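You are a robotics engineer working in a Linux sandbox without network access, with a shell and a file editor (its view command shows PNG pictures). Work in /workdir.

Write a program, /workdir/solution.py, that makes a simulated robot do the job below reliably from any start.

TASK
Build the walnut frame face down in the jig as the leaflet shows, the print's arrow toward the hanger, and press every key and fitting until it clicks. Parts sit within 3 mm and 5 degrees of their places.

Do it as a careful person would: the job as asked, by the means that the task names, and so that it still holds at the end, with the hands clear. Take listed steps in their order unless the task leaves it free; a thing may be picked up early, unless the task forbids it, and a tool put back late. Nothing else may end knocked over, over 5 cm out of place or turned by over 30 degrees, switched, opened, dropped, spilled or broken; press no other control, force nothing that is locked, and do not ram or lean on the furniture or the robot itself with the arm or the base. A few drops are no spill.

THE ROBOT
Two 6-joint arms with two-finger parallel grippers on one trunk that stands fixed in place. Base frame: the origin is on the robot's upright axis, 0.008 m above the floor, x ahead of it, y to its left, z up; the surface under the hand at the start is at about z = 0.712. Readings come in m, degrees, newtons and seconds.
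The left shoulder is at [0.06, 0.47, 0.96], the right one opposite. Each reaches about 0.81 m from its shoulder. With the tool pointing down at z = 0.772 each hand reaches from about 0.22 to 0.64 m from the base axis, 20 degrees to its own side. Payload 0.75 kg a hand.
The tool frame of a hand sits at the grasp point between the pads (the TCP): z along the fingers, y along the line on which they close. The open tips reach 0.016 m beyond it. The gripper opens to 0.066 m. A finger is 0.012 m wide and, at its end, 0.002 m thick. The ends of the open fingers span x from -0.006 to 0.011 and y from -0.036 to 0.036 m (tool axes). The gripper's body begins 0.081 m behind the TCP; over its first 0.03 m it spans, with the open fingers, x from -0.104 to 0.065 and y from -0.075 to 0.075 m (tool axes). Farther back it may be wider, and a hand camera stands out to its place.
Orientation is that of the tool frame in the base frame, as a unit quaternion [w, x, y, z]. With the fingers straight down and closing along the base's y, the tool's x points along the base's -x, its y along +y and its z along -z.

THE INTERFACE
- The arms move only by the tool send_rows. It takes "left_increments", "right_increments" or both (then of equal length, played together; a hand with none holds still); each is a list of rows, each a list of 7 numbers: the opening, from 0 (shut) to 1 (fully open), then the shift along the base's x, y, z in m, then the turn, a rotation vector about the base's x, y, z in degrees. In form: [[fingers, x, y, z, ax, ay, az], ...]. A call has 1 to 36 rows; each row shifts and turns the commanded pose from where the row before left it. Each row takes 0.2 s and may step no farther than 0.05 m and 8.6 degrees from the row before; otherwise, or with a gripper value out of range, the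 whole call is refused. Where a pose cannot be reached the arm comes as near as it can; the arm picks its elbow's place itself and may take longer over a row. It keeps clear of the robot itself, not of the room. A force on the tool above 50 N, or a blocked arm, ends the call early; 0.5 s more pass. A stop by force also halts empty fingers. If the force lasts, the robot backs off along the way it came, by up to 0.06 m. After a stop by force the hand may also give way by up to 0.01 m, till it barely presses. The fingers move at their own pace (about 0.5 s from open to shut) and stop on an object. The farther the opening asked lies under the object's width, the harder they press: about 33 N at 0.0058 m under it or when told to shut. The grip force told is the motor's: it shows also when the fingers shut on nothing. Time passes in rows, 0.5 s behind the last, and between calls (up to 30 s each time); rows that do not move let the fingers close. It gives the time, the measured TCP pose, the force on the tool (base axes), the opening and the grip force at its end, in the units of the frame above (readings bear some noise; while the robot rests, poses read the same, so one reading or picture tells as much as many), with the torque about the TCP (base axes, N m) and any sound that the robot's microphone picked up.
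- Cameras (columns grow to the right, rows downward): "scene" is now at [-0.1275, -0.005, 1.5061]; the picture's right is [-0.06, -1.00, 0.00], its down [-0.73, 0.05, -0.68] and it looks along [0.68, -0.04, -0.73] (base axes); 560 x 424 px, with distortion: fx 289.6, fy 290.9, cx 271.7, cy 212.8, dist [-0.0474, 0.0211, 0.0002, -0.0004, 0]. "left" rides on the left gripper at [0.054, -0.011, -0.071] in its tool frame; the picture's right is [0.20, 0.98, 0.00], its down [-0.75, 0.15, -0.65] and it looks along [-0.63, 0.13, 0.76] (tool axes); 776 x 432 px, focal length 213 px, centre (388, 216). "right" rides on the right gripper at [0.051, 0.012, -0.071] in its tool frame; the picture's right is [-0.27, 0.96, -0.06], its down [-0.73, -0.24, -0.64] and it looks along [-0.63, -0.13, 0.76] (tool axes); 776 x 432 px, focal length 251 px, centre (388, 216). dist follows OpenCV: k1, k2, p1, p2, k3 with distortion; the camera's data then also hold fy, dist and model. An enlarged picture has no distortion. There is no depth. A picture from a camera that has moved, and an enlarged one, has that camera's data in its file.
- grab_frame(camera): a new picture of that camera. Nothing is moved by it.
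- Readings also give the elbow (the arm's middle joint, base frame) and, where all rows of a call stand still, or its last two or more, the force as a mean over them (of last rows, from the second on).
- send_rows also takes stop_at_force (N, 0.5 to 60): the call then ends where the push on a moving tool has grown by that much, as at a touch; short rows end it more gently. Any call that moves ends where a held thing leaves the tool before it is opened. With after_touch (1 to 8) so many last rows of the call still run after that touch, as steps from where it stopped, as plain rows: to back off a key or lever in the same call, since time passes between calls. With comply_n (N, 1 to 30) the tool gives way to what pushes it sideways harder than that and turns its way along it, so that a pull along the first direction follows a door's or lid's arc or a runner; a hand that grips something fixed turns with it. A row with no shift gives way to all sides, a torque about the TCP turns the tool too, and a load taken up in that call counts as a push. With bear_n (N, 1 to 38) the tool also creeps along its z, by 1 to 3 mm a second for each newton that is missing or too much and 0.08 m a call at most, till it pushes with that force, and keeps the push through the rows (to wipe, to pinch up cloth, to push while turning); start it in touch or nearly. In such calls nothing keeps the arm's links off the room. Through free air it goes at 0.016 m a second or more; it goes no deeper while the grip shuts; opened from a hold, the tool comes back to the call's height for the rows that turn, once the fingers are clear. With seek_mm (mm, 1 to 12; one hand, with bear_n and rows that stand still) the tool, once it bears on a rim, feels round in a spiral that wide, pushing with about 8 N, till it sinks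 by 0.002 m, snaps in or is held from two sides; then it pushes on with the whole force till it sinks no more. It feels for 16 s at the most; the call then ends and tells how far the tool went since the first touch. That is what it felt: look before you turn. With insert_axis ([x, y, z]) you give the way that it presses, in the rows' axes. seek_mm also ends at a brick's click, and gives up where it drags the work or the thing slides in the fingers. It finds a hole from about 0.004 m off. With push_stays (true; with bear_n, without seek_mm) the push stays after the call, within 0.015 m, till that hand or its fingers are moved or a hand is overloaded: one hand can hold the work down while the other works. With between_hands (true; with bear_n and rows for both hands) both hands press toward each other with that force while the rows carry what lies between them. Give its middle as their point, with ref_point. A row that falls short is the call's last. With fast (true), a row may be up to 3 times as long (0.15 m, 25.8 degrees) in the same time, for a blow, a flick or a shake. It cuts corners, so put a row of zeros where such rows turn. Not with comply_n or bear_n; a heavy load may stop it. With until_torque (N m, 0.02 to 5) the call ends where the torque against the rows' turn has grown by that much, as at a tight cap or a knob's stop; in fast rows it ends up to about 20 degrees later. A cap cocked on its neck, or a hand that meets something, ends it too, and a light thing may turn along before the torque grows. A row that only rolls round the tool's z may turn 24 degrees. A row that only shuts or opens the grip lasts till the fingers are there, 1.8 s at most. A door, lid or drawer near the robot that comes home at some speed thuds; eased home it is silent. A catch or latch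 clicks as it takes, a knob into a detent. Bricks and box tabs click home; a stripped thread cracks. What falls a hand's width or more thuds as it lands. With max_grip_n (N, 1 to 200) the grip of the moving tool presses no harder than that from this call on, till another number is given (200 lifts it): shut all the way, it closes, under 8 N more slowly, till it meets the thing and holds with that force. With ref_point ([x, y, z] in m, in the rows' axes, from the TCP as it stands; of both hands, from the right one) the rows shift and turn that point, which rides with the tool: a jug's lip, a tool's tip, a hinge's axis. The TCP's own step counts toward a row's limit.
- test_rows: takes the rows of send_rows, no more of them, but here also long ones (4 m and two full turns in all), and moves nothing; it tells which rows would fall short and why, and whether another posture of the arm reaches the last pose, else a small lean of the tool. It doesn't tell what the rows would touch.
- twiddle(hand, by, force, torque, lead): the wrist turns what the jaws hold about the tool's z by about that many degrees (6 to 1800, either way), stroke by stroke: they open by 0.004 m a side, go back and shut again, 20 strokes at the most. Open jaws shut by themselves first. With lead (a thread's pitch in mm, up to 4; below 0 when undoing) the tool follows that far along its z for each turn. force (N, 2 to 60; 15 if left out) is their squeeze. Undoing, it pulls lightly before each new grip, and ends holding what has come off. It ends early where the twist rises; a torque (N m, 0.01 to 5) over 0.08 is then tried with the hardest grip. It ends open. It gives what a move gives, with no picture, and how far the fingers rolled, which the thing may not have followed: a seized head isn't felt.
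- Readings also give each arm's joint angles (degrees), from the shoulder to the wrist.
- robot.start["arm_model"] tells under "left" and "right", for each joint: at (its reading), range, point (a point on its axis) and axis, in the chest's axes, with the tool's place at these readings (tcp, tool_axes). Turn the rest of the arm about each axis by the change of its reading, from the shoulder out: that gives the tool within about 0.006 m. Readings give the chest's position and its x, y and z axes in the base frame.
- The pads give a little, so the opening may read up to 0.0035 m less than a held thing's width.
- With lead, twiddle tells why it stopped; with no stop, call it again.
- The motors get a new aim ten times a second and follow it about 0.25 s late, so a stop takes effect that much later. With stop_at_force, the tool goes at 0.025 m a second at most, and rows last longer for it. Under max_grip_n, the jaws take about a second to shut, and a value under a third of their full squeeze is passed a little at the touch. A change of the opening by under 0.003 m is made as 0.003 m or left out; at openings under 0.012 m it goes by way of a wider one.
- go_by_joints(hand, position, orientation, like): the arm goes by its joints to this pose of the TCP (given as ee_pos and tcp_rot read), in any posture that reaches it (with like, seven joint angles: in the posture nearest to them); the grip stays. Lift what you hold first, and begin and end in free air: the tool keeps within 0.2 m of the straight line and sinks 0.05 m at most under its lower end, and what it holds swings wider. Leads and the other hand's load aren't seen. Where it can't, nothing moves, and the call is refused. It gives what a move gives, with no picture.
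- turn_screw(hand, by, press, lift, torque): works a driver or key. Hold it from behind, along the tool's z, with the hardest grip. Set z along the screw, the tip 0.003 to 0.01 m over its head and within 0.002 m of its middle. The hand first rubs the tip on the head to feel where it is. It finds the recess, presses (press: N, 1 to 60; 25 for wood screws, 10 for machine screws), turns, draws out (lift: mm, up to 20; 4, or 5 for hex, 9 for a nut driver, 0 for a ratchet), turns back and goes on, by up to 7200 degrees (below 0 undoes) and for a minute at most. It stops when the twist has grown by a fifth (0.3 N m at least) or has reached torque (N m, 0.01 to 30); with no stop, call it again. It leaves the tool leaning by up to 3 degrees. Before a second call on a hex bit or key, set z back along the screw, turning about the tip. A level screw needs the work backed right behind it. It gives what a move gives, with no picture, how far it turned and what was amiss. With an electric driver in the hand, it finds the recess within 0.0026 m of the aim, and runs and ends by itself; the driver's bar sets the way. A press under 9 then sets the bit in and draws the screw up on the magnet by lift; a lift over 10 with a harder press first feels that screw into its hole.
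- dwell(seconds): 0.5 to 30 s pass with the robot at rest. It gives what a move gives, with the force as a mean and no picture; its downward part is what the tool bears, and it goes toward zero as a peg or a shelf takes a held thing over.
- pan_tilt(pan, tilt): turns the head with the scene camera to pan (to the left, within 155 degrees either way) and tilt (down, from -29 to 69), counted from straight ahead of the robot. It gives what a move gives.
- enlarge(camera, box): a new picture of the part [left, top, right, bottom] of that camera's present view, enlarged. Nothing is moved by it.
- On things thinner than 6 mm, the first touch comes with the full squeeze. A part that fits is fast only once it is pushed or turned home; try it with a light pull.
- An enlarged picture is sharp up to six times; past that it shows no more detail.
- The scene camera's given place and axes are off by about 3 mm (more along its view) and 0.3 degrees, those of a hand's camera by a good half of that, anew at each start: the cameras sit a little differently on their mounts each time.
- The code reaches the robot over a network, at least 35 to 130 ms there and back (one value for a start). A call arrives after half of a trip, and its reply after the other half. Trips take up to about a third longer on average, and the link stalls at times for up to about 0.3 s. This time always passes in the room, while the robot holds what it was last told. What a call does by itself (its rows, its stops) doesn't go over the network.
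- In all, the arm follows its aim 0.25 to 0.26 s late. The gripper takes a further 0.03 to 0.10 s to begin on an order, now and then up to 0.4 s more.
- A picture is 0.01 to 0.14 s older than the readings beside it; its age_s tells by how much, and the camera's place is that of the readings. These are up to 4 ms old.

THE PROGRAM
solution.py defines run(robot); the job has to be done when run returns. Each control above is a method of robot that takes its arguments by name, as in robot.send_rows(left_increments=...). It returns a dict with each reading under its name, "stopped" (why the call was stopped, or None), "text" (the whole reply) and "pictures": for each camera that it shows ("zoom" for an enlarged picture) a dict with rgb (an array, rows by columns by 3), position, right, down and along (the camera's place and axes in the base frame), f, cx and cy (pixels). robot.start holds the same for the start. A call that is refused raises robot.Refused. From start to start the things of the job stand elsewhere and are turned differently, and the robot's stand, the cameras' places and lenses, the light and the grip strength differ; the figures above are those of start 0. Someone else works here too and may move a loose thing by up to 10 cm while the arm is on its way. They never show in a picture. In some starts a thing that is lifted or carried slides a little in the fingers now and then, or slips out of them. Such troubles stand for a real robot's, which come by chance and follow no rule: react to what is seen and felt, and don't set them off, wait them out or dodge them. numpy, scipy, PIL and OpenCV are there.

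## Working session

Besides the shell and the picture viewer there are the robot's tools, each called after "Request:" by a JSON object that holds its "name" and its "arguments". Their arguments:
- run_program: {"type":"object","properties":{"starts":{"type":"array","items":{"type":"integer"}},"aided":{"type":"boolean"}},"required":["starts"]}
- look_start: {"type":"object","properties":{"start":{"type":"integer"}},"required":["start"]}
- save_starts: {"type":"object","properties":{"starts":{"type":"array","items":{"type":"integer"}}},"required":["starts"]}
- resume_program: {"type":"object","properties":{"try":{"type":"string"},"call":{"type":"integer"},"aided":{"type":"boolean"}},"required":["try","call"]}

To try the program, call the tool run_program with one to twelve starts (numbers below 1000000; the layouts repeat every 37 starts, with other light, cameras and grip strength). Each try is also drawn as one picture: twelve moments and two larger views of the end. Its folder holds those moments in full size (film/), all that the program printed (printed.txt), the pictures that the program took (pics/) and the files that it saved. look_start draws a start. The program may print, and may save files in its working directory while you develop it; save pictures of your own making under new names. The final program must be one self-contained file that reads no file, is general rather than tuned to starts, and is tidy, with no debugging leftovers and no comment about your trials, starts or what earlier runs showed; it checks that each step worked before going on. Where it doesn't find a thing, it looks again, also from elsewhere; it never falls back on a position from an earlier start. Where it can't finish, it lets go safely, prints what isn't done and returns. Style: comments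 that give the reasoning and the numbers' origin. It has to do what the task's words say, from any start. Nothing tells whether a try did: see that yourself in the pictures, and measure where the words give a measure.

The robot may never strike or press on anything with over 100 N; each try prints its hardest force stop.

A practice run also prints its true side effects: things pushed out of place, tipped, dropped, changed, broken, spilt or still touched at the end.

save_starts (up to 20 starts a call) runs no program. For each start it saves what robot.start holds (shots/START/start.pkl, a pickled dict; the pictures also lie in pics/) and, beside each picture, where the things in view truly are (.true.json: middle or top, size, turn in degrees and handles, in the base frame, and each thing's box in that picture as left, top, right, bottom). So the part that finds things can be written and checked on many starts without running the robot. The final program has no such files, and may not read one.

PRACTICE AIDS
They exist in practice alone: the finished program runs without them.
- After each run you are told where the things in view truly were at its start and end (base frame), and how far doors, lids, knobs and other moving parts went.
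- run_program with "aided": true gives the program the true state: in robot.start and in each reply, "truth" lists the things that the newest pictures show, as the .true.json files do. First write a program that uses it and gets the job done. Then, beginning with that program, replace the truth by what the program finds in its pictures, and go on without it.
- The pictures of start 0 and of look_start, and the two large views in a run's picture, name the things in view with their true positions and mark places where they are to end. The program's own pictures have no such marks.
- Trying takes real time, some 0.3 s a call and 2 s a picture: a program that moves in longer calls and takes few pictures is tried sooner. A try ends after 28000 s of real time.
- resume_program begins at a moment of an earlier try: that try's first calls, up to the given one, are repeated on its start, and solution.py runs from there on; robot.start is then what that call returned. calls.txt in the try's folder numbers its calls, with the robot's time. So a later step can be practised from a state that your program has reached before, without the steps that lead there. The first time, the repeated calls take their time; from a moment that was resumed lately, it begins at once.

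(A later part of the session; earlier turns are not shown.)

```bash
cd /workdir && cat src/50_arm.py
```

```text
# ---------------------------------------------------------------------------------------------
# One arm. Paths are planned by the joints and sent as rows of the commanded pose.
# ---------------------------------------------------------------------------------------------

WIDEST = 0.066
DOWN = np.diag([-1.0, 1, -1])
TIP = np.array([3.85, 0, 16]) * MM      # the middle of the fingertips' edges, in the tool frame
CORNER = np.array([8.3, 0, 16]) * MM    # the end of these edges that is lower when the tool leans forward


class Trouble(Exception):
    """A step did not work; the message says what was seen or felt."""


class Link:
    """Passes calls to the robot and keeps the newest readings."""

    def __init__(self, robot):
        self.robot, self.readings, self.clicks = robot, robot.start, 0

    def call(self, name, **arguments):
        try:
            reply = getattr(self.robot, name)(**arguments)
        except self.robot.Refused as refusal:
            raise Trouble(f"{name} was refused: {refusal}") from refusal
        if "left_ee_pos" in reply:
            self.readings = reply
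        self.clicks += any(word in str(reply.get("heard")) for word in ("snap", "click"))
        return reply

    def picture(self, camera, box=None):
        if box is None:
            return self.call("grab_frame", camera=camera)["pictures"][camera]
        return self.call("enlarge", camera=camera, box=[int(round(b)) for b in box])["pictures"]["zoom"]


class Arm:
    # Friction stops each joint short of its command by this much, whichever way it turns, and
    # its load holds it off by the sag. Both were read from the joints in slow moves.
    PLAY = np.radians([0.13, 1.1, 0.32, 0.25, 0.25, 0.25])
    SAG = np.radians([0, 1.5, 0.37, 0, 0, 0])
    STIFFNESS = np.array([4.3, 4.3, 4.3, 2.5, 2.5, 2.5]) / DEG      # N m for each radian held off the command

    def __init__(self, link, bench, side):
        start = link.robot.start
        self.link, self.bench, self.side, self.sign = link, bench, side, 1 if side == "left" else -1
        self.nominal = self.chain = Chain(start, side)      # as the motors tell it, and as it truly is
        self.trim = np.eye(4)                               # what a look has added at this posture
        self.shoulder = self.nominal.points[1]
        self.lens = start["pictures"][side]
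        self.mount = inv(read_pose(start, side)) @ camera_pose(self.lens)
        self.command, self.samples = self.joints - self.SAG, 0
        self.opening = WIDEST
        self.held = None

    def reading(self, name):
        return np.array(self.link.readings[f"{self.side}_{name}"])

    @property
    def width(self):
        return float(self.reading("grip_width"))

    @property
    def joints(self):
        """The joint readings, refined to agree with the tool's pose, which is told more finely."""
        rough = np.radians(self.reading("joint angles"))[JOINTS]
        fine = self.nominal.solve(read_pose(self.link.readings, self.side), rough)
        return rough if fine is None or np.abs(fine - rough).max() > 1.5 * DEG else fine

    @property
    def pose(self):
        return self.trim @ self.chain.tool(self.joints)

    # ----- planning

    def allowed(self, q):
        """Within the joints' ranges, with elbow and wrist bent enough for rows to steer them."""
        margin = np.radians([5, 2, 12, 8, 8, 4])
        return q is not None and (q > self.chain.low + margin).all() and (q < self.chain.high - margin).all() and q[4] > 12 * DEG

    def reach(self, T):
        """The joint angles, elbow up and wrist bent downward, that put the tool at T, or None."""
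        out = apply(T, -0.2 * EZ) - self.chain.points[1]        # the wrist lies 0.2 m behind the TCP
        if not 0.17 < norm(out[:2]) < norm(out) + 1e-9 < 0.606:
            return None
        azimuth, fold = math.atan2(out[1], out[0]), math.acos(norm(out) / 0.606)
        rise = math.asin(out[2] / norm(out))
        # Upper arm and forearm are equally long; the upper arm rises at 78.8 degrees at reading 0.
        q = np.array([-self.sign * azimuth, 78.8 * DEG - rise - fold, 11.2 * DEG + 2 * fold, 0, 0, 0])
        _, _, axes = self.chain.links(q)
        ahead = -self.sign * axes[3]
        q[4] = math.acos(np.clip(ahead @ T[:3, 2], -1, 1))
        q[3] = math.atan2(cross(axes[4], cross(ahead, T[:3, 2])) @ axes[3], axes[4] @ cross(ahead, T[:3, 2]))
        q[5] = -self.sign * yaw_of(inv(self.chain.tool(q)) @ T)
        q = self.chain.solve(T, q)
        if q is not None:
            q[5] = wrap(q[5])
        return q if self.allowed(q) else None

    def within_reach(self, T):
        """T, drawn in toward the shoulder as far as needed."""
        inward = unit((self.shoulder - T[:3, 3]) * (1, 1, 0))
        for pull in np.arange(0, 0.3, 0.015):
            if self.reach(shift(inward * pull) @ T) is not None:
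                return shift(inward * pull) @ T
        raise Trouble(f"a pose is out of the {self.side} arm's reach")

    def room(self, q, skip=()):
        """The room around the hand, its load and the forearm at these joint angles."""
        T, joints, _ = self.chain.links(q)
        movers = [hand_at(T, max(self.opening, self.width))] + ([self.held.at(T @ self.held.T)] if self.held else [])
        return min(self.bench.room(movers, skip), self.forearm_room(joints))

    def forearm_room(self, joints):
        points = np.linspace(joints[2], joints[4], 12)      # its axis; it is 0.04 m in radius at most
        return min((b.distance(points, 0.07).min() for b in self.bench.bodies), default=0.07) - 0.04

    def line(self, T, q=None, step=0.015):
        """Joint angles along the straight way to T, from q or from where the arm is."""
        q = self.joints if q is None else q
        start = self.chain.tool(q)
        change = difference(inv(self.trim) @ T, start)
        path = []
        for share in np.linspace(0, 1, 2 + int(max(norm(change[:3]) / step, norm(change[3:]) / (7 * DEG))))[1:]:
            q = self.chain.solve(nudged(start, share * change), q)
            if q is None or (q < self.chain.low).any() or (q > self.chain.high).any():
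                raise Trouble(f"a straight move is out of the {self.side} arm's reach")
            path.append(q)
        return path

    def is_clear(self, path, margin):
        for a, b in zip(path, path[1:]):
            count = 2 + int(np.abs(b - a) @ (0.7, 0.7, 0.45, 0.25, 0.25, 0.12) / 0.035)     # lever arms in m
            if any(self.room(q) < margin for q in np.linspace(a, b, count)[1:]):
                return False
        return True

    def route(self, T):
        """Up, across and down to T, as low as leaves 2 cm of room on the way across."""
        here, goal = self.joints, self.reach(T)
        if goal is None:
            raise Trouble(f"a pose is out of the {self.side} arm's reach")

        def climb(q, height, pull):
            P = self.chain.tool(q)
            rise = max(0.02, self.bench.table + height - P[2, 3])
            path = [q]
            for up, inward in ((rise / 2, 0), (rise, 0)) + ((rise, pull),) * (pull > 0):
                way = EZ * up + unit((self.shoulder - P[:3, 3]) * (1, 1, 0)) * inward
                path += self.line(self.within_reach(shift(way) @ P), path[-1], 0.038)
            return path

        # Where the wrist has far to turn, a long load swings low, and the shoulder has to lift it farther.
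        for (pull, arch), height in itertools.product(((0, 0), (0.12, 0), (0, 15), (0, 30)), np.arange(0.06, 0.43, 0.04)):
            try:
                up, down = climb(here, height, pull), climb(goal, height, pull)
            except Trouble:
                continue
            for path in (up, down) if arch else ():
                path.append(path[-1] - np.eye(6)[1] * arch * DEG)
            if self.is_clear([up[-1], down[-1]], 0.02) and all(self.is_clear(p, min(0.006, self.room(p[0]) - MM)) for p in (up, down)):
                return up[1:] + down[::-1]
        raise Trouble(f"the {self.side} arm has no clear way")

    # ----- moving

    def rows(self, commands, step):
        """Rows that take the command through these joint angles, by straight lines in joint space."""
        rows, T = [], self.nominal.tool(self.command)
        for goal in commands:
            start = self.command
            speed = np.array([self.nominal.jacobian(q)[1] @ (goal - start) for q in np.linspace(start, goal, 5)])
            n = 1 + int(max(norm(speed[:, :3]).max() / step, norm(speed[:, 3:]).max() / (8.2 * DEG)))
            for q in np.linspace(start, goal, n + 1)[1:]:
                T, before = self.nominal.tool(q), T
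                change = difference(T, before)
                rows.append([self.opening / WIDEST, *change[:3].tolist(), *(change[3:] / DEG).tolist()])
            self.command = goal
        return rows

    def still(self, count):
        return [[self.opening / WIDEST, 0, 0, 0, 0, 0, 0]] * count

    def send(self, rows, **options):
        for first in range(0, len(rows), 36):
            reply = self.link.call("send_rows", **{self.side + "_increments": rows[first:first + 36]}, **options)
            if reply["stopped"]:
                break
        return reply

    def follow(self, path, push=None, step=0.04):
        """Move the joints through path, leading each by its play so that it comes to rest on the goal.
        With push (N, base axes) the tool is taken to be in touch with something, and bears on it so."""
        before, command, commands = self.joints, self.command, []
        load = 0 if push is None else self.jacobian(TIP)[:3].T @ push / self.STIFFNESS
        for goal in path:
            # A joint that is within 0.2 mm of its goal is best left well inside its play.
            way = np.sign(goal - before) * (np.abs(goal - before) > np.radians([0.02, 0.02, 0.03, 0.06, 0.06, 0.3]))
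            way[1] = way[1] or (0.75 if push is None else 1)
            lead = way * self.PLAY - self.SAG + load
            if np.abs(before + lead - command).max() > DEG:
                commands.append(command + 0.9 * (before + lead - command))      # first take up the play
            command, before = goal + lead, goal
            commands.append(command)
        rows = self.rows(commands, step)
        reply = self.send(rows + self.still(1))
        if reply["stopped"] or "out of reach" in reply["text"]:
            self.command, self.samples = self.joints - self.SAG, 0
            raise Trouble(f"the {self.side} arm was stopped: {reply['stopped'] or 'out of reach'}")
        if push is None:
            # What is missed is partly jitter, and partly stays at this posture: take the mean over the moves.
            self.samples = 1 if len(rows) > 8 else self.samples + 1
            missed = np.clip(before - self.joints, -4 * DEG, 4 * DEG) * (1, way[1] == 1, 1, 1, 1, 1)
            self.command = self.command - missed / min(self.samples + 0.3, 3)
        return reply

    def travel(self, T):
        self.trim = np.eye(4)
        self.follow(self.route(T))

    def straight(self, T, push=None, step=0.015):
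        return self.follow(self.line(T, step=step), push)

    def through(self, poses):
        """Slowly through these poses, in light touch with something."""
        path = [self.joints]
        for T in poses:
            path += self.line(T, path[-1], 0.006)
        self.follow(path[1:], 0 * EZ)

    def jacobian(self, point):
        here, J = self.chain.jacobian(self.joints)
        J[:3] += cross(J[3:].T, here[:3, :3] @ point).T
        return J

    def miss(self, T, point):
        """How far a point of the tool frame is from where the pose T would put it."""
        return difference(T @ shift(point), self.pose @ shift(point))

    def small_step(self, twist, point):
        """The joints' turns for a small move, which gives up some tilt and height rather than cross the shoulder's play."""
        W = 1 / np.diag(spread(0.2, 0.6, 0.6, 0.25))
        A, b = np.r_[self.jacobian(point) * W[:, None], np.eye(6) / (1.5 * DEG)], np.r_[W * twist, np.zeros(6)]
        step = np.linalg.lstsq(A, b)[0]
        if step[1] < 0 or twist[2] >= 0:
            step = np.insert(np.linalg.lstsq(np.delete(A, 1, 1), b)[0], 1, 0)
        return step

    def lower_to(self, T, point=TIP, within=1.5 * MM, tries=2):
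        """Come down on T through free air; returns what is still missed."""
        self.straight(T)
        for _ in range(tries):
            miss = self.miss(T, point)
            if norm(miss[:2]) < within and miss[2] > -1.5 * MM:
                break
            self.follow([self.joints + self.small_step(miss, point)])
        return self.miss(T, point)

    def rub(self, offsets, force, point=TIP):
        """Bear down with this force and slide through these level offsets from where the tool is."""
        q = self.joints
        return self.follow([q + self.small_step(np.r_[offset[:2], 0, 0, 0, 0], point) for offset in offsets], -force * EZ)

    def rise(self, height):
        self.straight(self.within_reach(shift(height * EZ) @ self.pose))

    def park(self):
        """Beside the bench, out of the scene camera's view and of the other arm's way."""
        T = pose(tool_axes(self.sign * 30, 0), (0.25, self.sign * 0.58, 1.02))
        if norm(self.pose[:3, 3] - T[:3, 3]) > 0.07:
            self.travel(T)

    def grip(self, opening, **options):
        self.opening = float(np.clip(opening, 0, WIDEST))
        self.send(self.still(3), **options)
        return self.width

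    # ----- seeing

    def look(self, at=None, radius=0.03):
        """A picture by the hand's camera: all of its view, or enlarged about a point."""
        box = None
        if at is not None:
            whole = View(self.lens, self.pose, self.mount)
            ring = whole.project(at + radius * np.r_[np.eye(3), -np.eye(3)])
            half = whole.size * np.clip((np.ptp(ring, axis=0) / whole.size).max(), 0.2, 1) / 2
            middle = np.clip((ring.min(0) + ring.max(0)) / 2, half, whole.size - half)
            box = np.r_[middle - half, middle + half]
        return View(self.link.picture(self.side, box), self.pose, self.mount, self.side)

    def riders(self):
        """What moves with the camera and shows in its pictures: the fingers, then any load."""
        return [Body("fingers", finger_shape(self.width), np.eye(4), self.side)] + ([self.held] if self.held else [])


def hand_at(T, opening):
    return Body("hand", hand_shape(round(opening, 3)), T)


def tool_axes(heading, lean, roll=0.0, sway=0.0):
    """Fingers down, leaning so that they point toward heading, swayed to its left and rolled (degrees)."""
    return rot(EZ * heading * DEG) @ rot(EX * sway * DEG) @ rot(-EY * lean * DEG) @ DOWN @ rot(EZ * roll * DEG)
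```

```bash
cd /workdir && cat src/60_bench.py src/70_calibration.py
```

```text
# ---------------------------------------------------------------------------------------------
# The bench: what is known of it, and how things are found on it.
# ---------------------------------------------------------------------------------------------

LOOSE = {"long": 2, "short": 2, "hanger": 1, "key": 4, "button": 4, "buffer": 2}
SHEETS = ["pane", "mount", "print", "backing"]      # in the order of the leaflet's steps 4 to 7
ROUND = ("button", "buffer")
# How each material differs from the table's top, which cancels a camera's gain and colour cast:
# the ranges of log brightness, red - green and yellow - blue.
RANGES = {"table": ((-0.75, 0.3), (-0.06, 0.06), (-0.09, 0.09)),
          "ply": ((-0.15, 0.8), (0.15, 0.48), (0.2, 0.58)),
          "walnut": ((-0.85, 0.1), (0.22, 0.68), (0.08, 0.55)),
          "brass": ((-1.2, 1.0), (0.03, 0.65), (0.52, 2.5)),
          "black": ((-2.5, -0.45), (-0.02, 0.24), (-0.2, 0.12)),
          "white": ((0.15, 1.3), (-0.02, 0.24), (-0.2, 0.12))}
# For each kind: its material, and the height (mm) and outline by which it is sought from above.
STAMPS = {"jig": ("ply", DIM["plate_z"], box((-120, 120), (-145, 145), (0,))[[0, 1, 3, 2], :2]),
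          "leaflet": ("white", 0, [(0, -210), (12, -210), (12, 210), (0, 210)]),
          "long": ("walnut", 24, [(-114, 0), (114, 0), (90, 24), (-90, 24)]),
          "short": ("walnut", 24, [(-89, 0), (89, 0), (65, 24), (-65, 24)]),
          "hanger": ("brass", 9, [(-22, -6), (22, -6), (22, 6), (-22, 6)]),
          "key": ("brass", 7, lathe([(8, 0)])[:, :2]),
          "button": ("black", 6, lathe([(13, 0)])[:, :2]),
          "buffer": ("white", 12, lathe([(7, 0)])[:, :2])}
ENOUGH = {"buffer": 0.45}       # the share of edges that must show; a buffer's shaded side is as dull as the table


class Chart:
    """A view redrawn from straight above, true for things at one height."""

    def __init__(self, view, middle, half, z, cell=1.5 * MM):
        self.cell = cell
        x, y = np.meshgrid(*[np.arange(m - h, m + h, cell) for m, h in zip(middle, half)])
        self.points = np.dstack([x, y, np.full_like(x, z)])
        uv = np.clip(view.project(self.points), -1, 9999)
        self.seen = view.inside(uv)
        self.looks = opponent(cv2.blur(view.sample(uv), (3, 3)))

    def like(self, material, table):
        low, high = np.array(RANGES[material]).T
        step = (self.looks - table) / (0.36, 1, 1)
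        return (((step > low) & (step < high)).all(-1) & self.seen).astype(np.float32)

    def matches(self, likeness, outline, yaws, count):
        """Where the outline is filled and a band around it is not: (score, x, y, yaw), best first."""
        r = int(norm(outline).max() / self.cell) + 6
        best, turned = np.full(likeness.shape, -1.0), np.zeros(likeness.shape)
        for yaw in yaws:
            inside = np.zeros((2 * r + 1, 2 * r + 1), np.float32)
            corners = outline @ rot(EZ * yaw)[:2, :2].T / self.cell + r
            cv2.fillPoly(inside, [np.round(corners * 16).astype(np.int32)], 1, shift=4)
            band = cv2.dilate(inside, np.ones((9, 9))) - cv2.dilate(inside, np.ones((3, 3)))
            score = cv2.filter2D(likeness, -1, inside / inside.sum() - 0.6 * band / band.sum(), borderType=cv2.BORDER_CONSTANT)
            turned[score > best] = yaw
            best = np.maximum(best, score)
        out = []
        while len(out) < count and best.max() > 0.25:
            at = np.unravel_index(best.argmax(), best.shape)
            out.append((best[at], *self.points[at][:2], turned[at]))
            cv2.circle(best, (int(at[1]), int(at[0])), int(0.013 / self.cell), -1, -1)
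        return out


class Bench:
    def __init__(self):
        self.scale, self.table = 1.0, 0.72      # both only a first guess, until the arms have measured them
        self.bodies = []
        self.jig = self.rack = None
        # The robot's own deck, with the margin that the arms keep from it.
        self.platform = Body("platform", Shape([Solid(box((0, 0.205), (-0.65, 0.65), (0.7, 0.855)), "unknown")], 0.01), np.eye(4))

    def make(self, kind, T):
        return Body(kind, make_shape(kind, self.scale), T)

    def of(self, *kinds):
        return [b for b in self.bodies if b.kind in kinds]

    def mm(self, *values):
        """Kit millimetres in metres."""
        return np.array(values, float).squeeze() * self.scale * MM

    def room(self, movers, skip=()):
        """The least room between these bodies and the bench or anything on it."""
        gaps = [apply(m.T, m.shape.corners)[:, 2].min() - self.table for m in movers]
        return min(gaps + [m.gap(b) for m in movers for b in self.bodies + [self.platform] if b not in skip])

    def rescale(self, factor):
        """Make everything larger about the jig's middle."""
        origin = self.jig.T[:3, 3].copy()
        self.scale *= factor
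        self.table = origin[2] + factor * (self.table - origin[2])
        for body in self.of("jig", "rack", *LOOSE, *SHEETS):
            body.T = shift((factor - 1) * (body.T[:3, 3] - origin)) @ body.T
            body.shape = make_shape(body.kind, self.scale)

    def table_look(self, view, others=()):
        """The colour of the bare table in this view."""
        chart = Chart(view, (0.47, 0), (0.22, 0.45), self.table, 0.01)
        bare = chart.seen.ravel() & (view.cast(self.bodies + list(others), view.project(chart.points.reshape(-1, 3)))[1] == TABLE)
        return np.median(chart.looks.reshape(-1, 3)[bare if bare.sum() > 10 else slice(None)], 0)

    def settle(self, view, body, reach, others=(), yaws=(0,), free=spread(4, 0.3, 0, 8)):
        """Fit a body that lies within reach of its pose, trying these further yaws; returns the match."""
        bodies = [b for b in self.bodies if b is not body] + [body, *others]
        middle, T0, tries = body.middle, body.T, []
        pixels = view.f / norm(middle - view.camera[:3, 3])
        for yaw in yaws:
            body.T = shift(middle) @ turn(EZ * yaw * DEG) @ shift(-middle) @ T0
            move, score = slide(view, [Edges(view, body, bodies if others else [body])], reach * pixels, max(1, round(pixels * 0.7 * MM)))
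            tries.append((score, shift(view.on_plane(view.project(middle) + move, middle[2]) - middle) @ body.T))
        results = []
        for _, body.T in sorted(tries, key=lambda t: -t[0])[:3]:
            share, count = fit([view], bodies, [body], [([body], free)], (max(5, pixels * 4 * MM), max(3, pixels * 1.2 * MM), 3))[body]
            results.append((share * count / (count + 3), body.T))
        match, body.T = max(results, key=lambda r: r[0])
        return match

    def overlaps(self, body):
        points = apply(body.T, np.r_[body.shape.points, [s.centre for s in body.shape.solids]])
        return any(b is not body and b.distance(points).min() < -2.5 * MM for b in self.bodies)

    def seek(self, view, kind, count, middle=(0.5, 0), half=(0.32, 0.58), others=(), free=spread(4, 0.3, 0, 8)):
        """Add up to count parts of a kind that show in the view and are not known yet; returns them."""
        material, height, outline = STAMPS[kind]
        chart = Chart(view, middle, half, self.table + self.mm(height))
        likeness = chart.like(material, self.table_look(view, others))
        stamp_yaws = {"long": range(0, 360, 4), "short": range(0, 360, 4), "hanger": range(0, 180, 10)}.get(kind, (0,))
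        fit_yaws = range(0, 180, 15) if kind == "key" else (0,) if kind in ROUND else (0, 180)
        scored = []
        for _, x, y, yaw in chart.matches(likeness, self.mm(*outline), np.radians(stamp_yaws), 60):
            body = self.make(kind, flat(x, y, self.table, yaw))
            hidden = view.cast([b for b in self.bodies if b.kind != "pane"] + list(others), view.project([body.middle]))[0][0] < 9
            if not hidden and not any(s > 0.85 and b.distance([body.middle])[0] < 3 * MM for s, b in scored):
                scored.append((self.settle(view, body, 7 * MM, others, fit_yaws, free), body))
        found = []
        for score, body in sorted(scored, key=lambda s: -s[0]):
            if score > ENOUGH.get(kind, 0.6) and len(found) < count and not self.overlaps(body):
                self.bodies.append(body)
                found.append(body)
        return found

    def survey(self, view):
        """Find the jig, the leaflet, the rack with its sheets, and the loose parts in the scene's picture."""
        table = self.table_look(view)

        def stamp(kind, middle, half, yaws):
            material, height, outline = STAMPS[kind]
            chart = Chart(view, middle, half, self.table + height * MM, 3 * MM)
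            found = chart.matches(chart.like(material, table), np.array(outline) * MM, np.radians(yaws), 1)
            if not found:
                raise Trouble(f"the {kind} was not seen")
            return flat(*found[0][1:3], self.table + height * MM, found[0][3])

        self.jig = self.make("jig", stamp("jig", (0.5, 0), (0.3, 0.4), range(-30, 31, 3)))
        if fit([view], [self.jig], [self.jig], [([self.jig], spread(30, 50, 0, 3))], (30, 15, 6, 3))[self.jig][0] < 0.6:
            raise Trouble("the jig's edges were not seen")
        # One picture can't tell a larger jig from a nearer one: set it on the table and scale it.
        eye, seen = view.camera[:3, 3], self.jig.T[:3, 3]
        self.scale = (eye[2] - self.table) / (eye[2] - seen[2] + DIM["plate_z"] * MM)
        self.jig = self.make("jig", pose(self.jig.T[:3, :3], eye + (seen - eye) * self.scale))
        # The leaflet is an A3 board that leans back by 30 degrees.
        wedge = np.r_[box((0, 0.15), (-0.21, 0.21), (0,)), box((0.15,), (-0.21, 0.21), (0.26,))]
        leaflet = stamp("leaflet", apply(self.jig.T, 0.2 * EX), (0.12, 0.35), range(-21, 22))
        self.bodies = [self.jig, Body("leaflet", Shape([Solid(wedge, "white")], 0.01), leaflet)]
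        self.find_rack(view, table)
        self.find_dispenser(view, table)
        for kind, count in LOOSE.items():
            self.seek(view, kind, count)

    def sheet_in_slot(self, kind, slot, lean=3.2 * DEG):
        """A sheet on its long edge, leaning back against its rail; the backing's studs face the robot."""
        toward = -1 if kind == "backing" else 1
        foot = self.mm((slot - 1.5) * DIM["slot"] - 0.5, 0, DIM["rack_z"])
        upright = pose(np.c_[EZ, -toward * EY, toward * EX], self.mm(-1.5 * toward, 0, DIM["sheet_x"]))
        return self.make(kind, self.rack.T @ pose(rot(EY * lean), foot) @ upright)

    def find_rack(self, view, table):
        """The rack is found by its front rail, which stands clear, and then fitted together with its sheets."""
        chart = Chart(view, (0.5, 0), (0.3, 0.55), self.table + self.mm(12), 3 * MM)
        likeness = chart.like("ply", table) * (self.jig.distance(chart.points.reshape(-1, 3)) > 0.015).reshape(chart.seen.shape)
        tries = []
        for _, x, y, yaw in chart.matches(likeness, self.mm((-8, -75), (8, -75), (8, 75), (-8, 75)), [yaw_of(self.jig.T)], 6):
            self.rack = self.make("rack", flat(x, y, self.table, yaw) @ shift(self.mm(66, 0, 0)))
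            group = [self.rack] + [self.sheet_in_slot(kind, slot) for slot, kind in enumerate(SHEETS)]
            move, middle = slide(view, [Edges(view, b, group) for b in group], 30)[0], self.rack.middle
            for body in group:
                body.T = shift(view.on_plane(view.project(middle) + move, middle[2]) - middle) @ body.T
            match = fit([view], self.bodies + group, group, [(group, spread(5, 0.5, 0, 1))], (10, 4, 3))
            tries.append((np.mean([share for share, _ in match.values()]), group))
        match, group = max(tries, key=lambda t: t[0], default=(0, None))
        if match < 0.5:
            raise Trouble("the rack with its four sheets was not seen")
        self.rack = group[0]
        self.bodies += group

    def find_dispenser(self, view, table):
        """The blue-grey label dispenser to the left of the kit becomes a block to keep away from."""
        chart = Chart(view, (0.5, 0.56), (0.18, 0.18), self.table, 4 * MM)
        bright, red, yellow = np.moveaxis(chart.looks - table, 2, 0)
        dark = (bright < 0) & (red - yellow > 0.05) & (chart.like("walnut", table) == 0) & chart.seen
        count, labels, stats, _ = cv2.connectedComponentsWithStats(cv2.morphologyEx(dark.astype(np.uint8), cv2.MORPH_OPEN, np.ones((9, 9))))
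        if count > 1:
            spots = chart.points[labels == 1 + stats[1:, cv2.CC_STAT_AREA].argmax()]
            foot = spots[spots[:, 1] < spots[:, 1].min() + 0.03]
            block = box((foot[:, 0].min(), foot[:, 0].max()), foot[:, 1].min() + np.array([0.005, 0.12]), (0, 0.085))
            self.bodies.append(Body("dispenser", Shape([Solid(block, "unknown")], 0.01), shift(self.table * EZ)))

    def sides(self):
        """Where the mouldings belong, going round: far, left, near, right."""
        return [self.jig.T @ turn(EZ * k * 90 * DEG) @ flat(self.mm(DIM["long" if k % 2 else "short"] / 2), 0, 0, 90 * DEG) for k in range(4)]


# ---------------------------------------------------------------------------------------------
# Calibration. The motors' readings are off by degrees, so each arm first looks at the jig from
# several postures; the errors that explain these pictures are then built into its chain.
# ---------------------------------------------------------------------------------------------

# Short of the jig's middle and above it (m); the tool's lean, roll and sway (degrees); the opening (m).
# The first ones keep well away, since the hand may still be 5 cm from where it is read.
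POSTURES = [(0.06, 0.2, 5, 0, 0, 0.066), (0.1, 0.18, 10, -60, 0, 0.05), (0.22, 0.1, 5, 100, 0, 0.066),
            (0.03, 0.08, 20, 75, 20, 0.025), (-0.02, 0.09, 30, 150, 0, 0.04), (0.08, 0.06, 5, 0, 0, 0.03),
            (0.03, 0.08, 20, -75, -20, 0.025), (0, 0.1, 25, -140, 0, 0.05), (0.2, 0.07, 0, -100, 0, 0.066)]
# How far each error of Chain.bent is expected to go.
LEEWAY = np.r_[np.radians([3, 1, 1, 4, 4, 4]), [12 * MM] * 3, [0.5 * DEG] * 3, [0.7 * MM] * 2, [0.5 * MM] * 3, [0.25 * DEG] * 3]


class Sighting:
    """One picture of the jig, and the tool's pose that it gives."""

    def __init__(self, arm):
        self.arm, self.q, self.view, self.fingers = arm, arm.joints, arm.look(), arm.riders()[0]

    def match(self, search=False):
        bench, view = self.arm.bench, self.view
        view.T, view.mount = self.arm.chain.tool(self.q), self.arm.mount
        bodies = bench.bodies + [self.fingers]
        if search:
            aim_camera(view, bodies, [bench.jig] + bench.of("long", "short"), 60, (-7, -3.5, 0, 3.5, 7), (0.92, 1, 1.08))
        free = spread(15, 15, 4, 4)
        share, count = fit([view], bodies, [bench.jig], [([view], free)], (12, 8, 5, 3) if search else (8, 4, 3))[bench.jig]
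        self.good = share > 0.68 and count > 100
        # On top of the picture's own doubt, the gears' backlash leaves 0.6 mm and 0.15 degrees.
        doubt = free @ np.linalg.inv(fit.information) @ free + spread(0.6, 0.6, 0.15, 0.15) ** 2
        self.weight = np.linalg.cholesky(np.linalg.inv(doubt)).T
        return self.good

    def scaled(self, factor):
        return shift((factor - 1) * (self.view.camera[:3, 3] - self.arm.bench.jig.T[:3, 3])) @ self.view.T


class Calibration:
    def __init__(self, bench, arms):
        self.bench, self.arms, self.sightings = bench, arms, []
        self.first_scale, self.errors = bench.scale, np.zeros((2, 20))

    def run(self):
        for arm in self.arms:
            for posture in POSTURES:
                self.sight(arm, *posture)
            arm.opening = WIDEST
            arm.park()
            self.seat_camera(arm)
        for _ in range(2):
            for sighting in self.sightings:
                sighting.match()
            self.solve()
        for arm in self.arms:
            if sum(s.good for s in self.sightings if s.arm is arm) < 5:
                raise Trouble(f"the {arm.side} camera did not show the jig often enough")

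    def sight(self, arm, short, height, lean, roll, sway, opening):
        middle = self.bench.jig.T[:3, 3]
        out = unit((middle - arm.shoulder) * (1, 1, 0))
        short = min(short, (middle - arm.shoulder) @ out - 0.3)
        T = arm.within_reach(pose(tool_axes(math.atan2(out[1], out[0]) / DEG, lean, roll, sway), middle - short * out + height * EZ))
        while arm.room(arm.reach(T)) < 0.028:
            T = arm.within_reach(shift(0.02 * EZ) @ T)
        trusted = sum(s.good for s in self.sightings if s.arm is arm)
        if trusted < 2 and height < 0.15:
            T = arm.within_reach(shift(0.12 * EZ) @ T)
        arm.opening = opening
        arm.travel(T)
        sighting = Sighting(arm)
        self.sightings.append(sighting)
        if (trusted > 2 and sighting.match()) or sighting.match(search=True):
            self.solve()

    def seat_camera(self, arm):
        """The fingers show where the camera truly sits on the hand."""
        offsets = []
        for s in self.sightings:
            if s.arm is arm:
                probe = Body("fingers", s.fingers.shape, np.eye(4), arm.side)
                if fit([s.view], [probe], [probe], [([probe], spread(2, 2))], (12, 6, 3))[probe][0] > 0.5:
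                    offsets.append(probe.T[:3, 3])
        if not offsets:
            raise Trouble(f"the {arm.side} camera did not show the fingers")
        arm.mount = shift(-np.median(offsets, 0)) @ arm.mount

    def solve(self):
        """Both arms' errors and the kit's scale, which the arms' known lengths give."""
        good = [s for s in self.sightings if s.good]

        def misfit(x):
            chains = {arm: arm.nominal.bent(e * LEEWAY) for arm, e in zip(self.arms, x[1:].reshape(2, 20))}
            factor = (1 + 0.015 * x[0]) * self.first_scale / self.bench.scale
            misses = np.array([s.weight @ difference(s.scaled(factor), chains[s.arm].tool(s.q)) for s in good])
            return np.r_[(misses / (1 + (norm(misses)[:, None] / 5) ** 2) ** 0.25).ravel(), x]     # wild ones count less

        x = least_squares(misfit, np.r_[(self.bench.scale / self.first_scale - 1) / 0.015, self.errors.ravel()],
                          diff_step=None, ftol=1e-4, max_nfev=15).x
        factor = (1 + 0.015 * x[0]) * self.first_scale / self.bench.scale
        for s in self.sightings:
            s.view.T = s.scaled(factor)
        self.bench.rescale(factor)
        self.errors = x[1:].reshape(2, 20)
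        for arm, errors in zip(self.arms, self.errors):
            arm.chain = arm.nominal.bent(errors * LEEWAY)
```

```bash
cd /workdir && cat src/75_grasps.py
```

```text
# ---------------------------------------------------------------------------------------------
# Grasps. The jig lies at the edge of both arms' reach, so the tool has to lean there, and a part
# must be taken with the lean that it will be set down with. The fingers always close level.
# ---------------------------------------------------------------------------------------------

# For each kind: the turns (degrees) that leave it the same; the twist that closing fingers take out;
# the places along it (mm); and the ways to span it: heading, width, the fingertips' y and z, and a cost.
MOULDING = ((0,), 8, (0, 25, -25, 45, -45), [(h, *span) for h in (0, 180) for span in ((30, 15, 6.5, 0), (24, 12, 17, 2))])
HOLDS = {"long": MOULDING, "short": MOULDING,
         "key": ((0, 180), 18, (0,), ((0, 8.8, 0, 8.5, 0), (90, 13.6, 0, 8.5, 1.5))),
         "hanger": ((0,), 15, (0,), [(h, 44 if h % 180 else 12, 0, 5, h % 180 / 60) for h in (0, 90, 180, 270)]),
         "button": (range(0, 360, 15), 0, (0,), ((0, 24, 0, 5, 0),)),
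         "buffer": (range(0, 360, 15), 0, (0,), ((0, 16, 0, 5, 0),))}
LEANS = (-40, -34, -27, -19, -10, 0, 10, 19, 27, 34, 40, 46)      # below 0, the camera is on the upper side


BITE = 12       # how far (mm) the fingers reach over a sheet's edge; the mount's border is 21 wide


class Grasp:
    """The tool's pose T in a part's frame, from its axes R and the fingertips' place."""

    def __init__(self, R, tip, width, cost, label):
        self.T, self.width, self.cost, self.label = pose(R, tip - R @ TIP), width, cost, label


def grasps_of(bench, kind):
    _, _, places, spans = HOLDS[kind]
    return [Grasp(tool_axes(heading, lean), bench.mm(along, y, z), bench.mm(width), cost + ((lean + 4) / 25) ** 2 + (along / 35) ** 2, (heading, lean, along, z))
            for (heading, width, y, z, cost), lean, along in itertools.product(spans, LEANS, places)]


def sheet_grasps(bench, edge):
    """By its faces, at the top (1) or bottom (-1) edge; off the middle, to stay clear of the moulding's stud."""
    grasps = []
    for flip, slant, along in itertools.product((1, -1), (0, 15, -15, 30, -30), (25, -25)):
        y, z = flip * EZ, rot(EZ * slant * DEG) @ (-edge * EX)
        tip = bench.mm(edge * (DIM["sheet_x"] - BITE), along, DIM["sheet_z"] / 2)
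        grasps.append(Grasp(np.c_[cross(y, z), y, z], tip, bench.mm(DIM["sheet_z"]), (slant / 25) ** 2, (flip, slant, along)))
    return grasps


class Stance:
    """An arm's tool at the pose T, in a grasp of a part that is then at place."""

    def __init__(self, arm, grasp, part, place, T, cost):
        self.arm, self.grasp, self.part, self.place, self.T = arm, grasp, part, place, T
        # A stretched arm is soft and steers badly; at 0.606 m from the shoulder, the wrist is at its end.
        stretch = math.dist(T[:3, 3] - 0.2 * T[:3, 2], arm.chain.points[1])
        self.cost = cost + grasp.cost + (max(0, stretch - 0.52) / 0.037) ** 2 if stretch < 0.598 else math.inf

    def play(self):
        """How far each finger can stand off the part; 0 if the stance is not possible, with 6 mm of reach in hand."""
        arm, q = self.arm, self.arm.reach(self.T)
        if q is None or abs(q[5]) > 152 * DEG or arm.reach(shift(6 * MM * unit(self.T[:3, 3] - arm.shoulder)) @ self.T) is None:
            return 0
        for play in (7 * MM, 3 * MM) if arm.forearm_room(arm.chain.links(q)[1]) > 5 * MM else ():
            hands = (hand_at(shift(h * EZ) @ self.T, self.grasp.width + 2 * play) for h in (0, 0.02))
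            if all(arm.bench.room([hand], skip=[self.part]) > 1.5 * MM for hand in hands):
                return play
        return 0


def stances(arms, grasps, part, places, twists=(0,), later=2):
    """For each arm and grasp, the stances that are within reach, cheapest first. Later places cost more."""
    found = {}
    for arm, grasp in itertools.product(arms, grasps):
        pinch, options = shift(apply(grasp.T, TIP)), []
        for (rank, place), yaw, twist in itertools.product(enumerate(places), HOLDS.get(part.kind, [(0,)])[0], twists):
            there = place @ turn(EZ * yaw * DEG)
            T = there @ pinch @ turn(EZ * twist * DEG) @ inv(pinch) @ grasp.T if twist else there @ grasp.T
            options.append(Stance(arm, grasp, part, there, T, later * rank + 3 * bool(twist)))
        found[arm, grasp] = sorted((s for s in options if s.cost < math.inf), key=lambda s: s.cost)
    return found


def best_pair(takes, leaves, limit=math.inf):
    """(cost, stance, stance) for taking and leaving with one arm and grasp; only (limit,) if none costs less."""
    best = (limit,)
    both = [(a, leaves[key]) for key, a in takes.items() if a and leaves[key]]
    for firsts, seconds in sorted(both, key=lambda pair: pair[0][0].cost + pair[1][0].cost):
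        a = next((s for s in firsts if s.cost + seconds[0].cost < best[0] and s.play), None)
        b = a and next((s for s in seconds if s.cost + a.cost < best[0] and s.play), None)
        if b:
            best = min(best, (a.cost + b.cost + (a.play < 5 * MM), a, b), key=lambda pair: pair[0])
    return best


def free_spots(bench, part):
    """Poses at which the part can rest for a while: on the empty jig, or on the table before it."""
    yaws = (0,) if part.kind in ROUND else (45, 135, 0, 90) if part.kind == "key" else range(0, 360, 30)
    spots = [(x, y, -DIM["plate_z"]) for x in (-160, -190) for y in (0, 50, -50, 100, -100)]
    spots += [(x, y, -DIM["plate_z"]) for x in (-120, -60) for y in (210, -210, 280)]
    if part.kind in ("long", "short"):
        spots = [(x, y, 0) for x in (-20, 0) for y in (0, 25, -25)] + spots
    for spot, yaw in itertools.product(spots, yaws):
        T = bench.jig.T @ flat(*bench.mm(*spot), yaw * DEG) @ shift(-part.shape.centre * (1, 1, 0))
        there, lifted = part.at(T), part.at(shift(8 * MM * EZ) @ T)
        on_table = apply(inv(bench.jig.T) @ T, part.shape.corners)[:, 0].min() > -0.225      # its edge is 0.235 m from the jig's middle
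        if on_table and lifted.gap(bench.jig) > 7 * MM and all(there.gap(b) > 0.012 for b in bench.bodies if b not in (part, bench.jig)):
            yield T


def next_leg(arms, part, places):
    """How to take the part and where to carry it: to one of its places, or else to a spot from which another
    grasp or the other arm can. Returns the cost, the stances to take and to leave it, and whether it is then there."""
    bench, twist = arms[0].bench, HOLDS[part.kind][1]
    grasps = grasps_of(bench, part.kind)
    takes, leaves = stances(arms, grasps, part, [part.T], {0, twist, -twist}), stances(arms, grasps, part, places)
    least = [best_pair(s, s)[0] / 2 for s in (takes, leaves)]
    if math.inf in least:
        raise Trouble(f"no hand can {'take' if least[0] == math.inf else 'place'} the {part.kind}")
    best, detour = (*best_pair(takes, leaves), True), 4.0       # the cost of a second grasp
    for spot in free_spots(bench, part):
        if best[0] < sum(least) + detour:
            break
        between = stances(arms, grasps, part, [spot])
        first = best_pair(takes, between, best[0] - detour - least[1])
        second = best_pair(between, leaves, best[0] - detour - first[0]) if first[1:] else ()
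        if second[1:]:
            best = (first[0] + second[0] + detour, *first[1:], False)
        detour += 0.05      # the spots come in the order of preference
    if len(best) < 4:
        raise Trouble(f"no way was found to pass the {part.kind} on")
    return best
```

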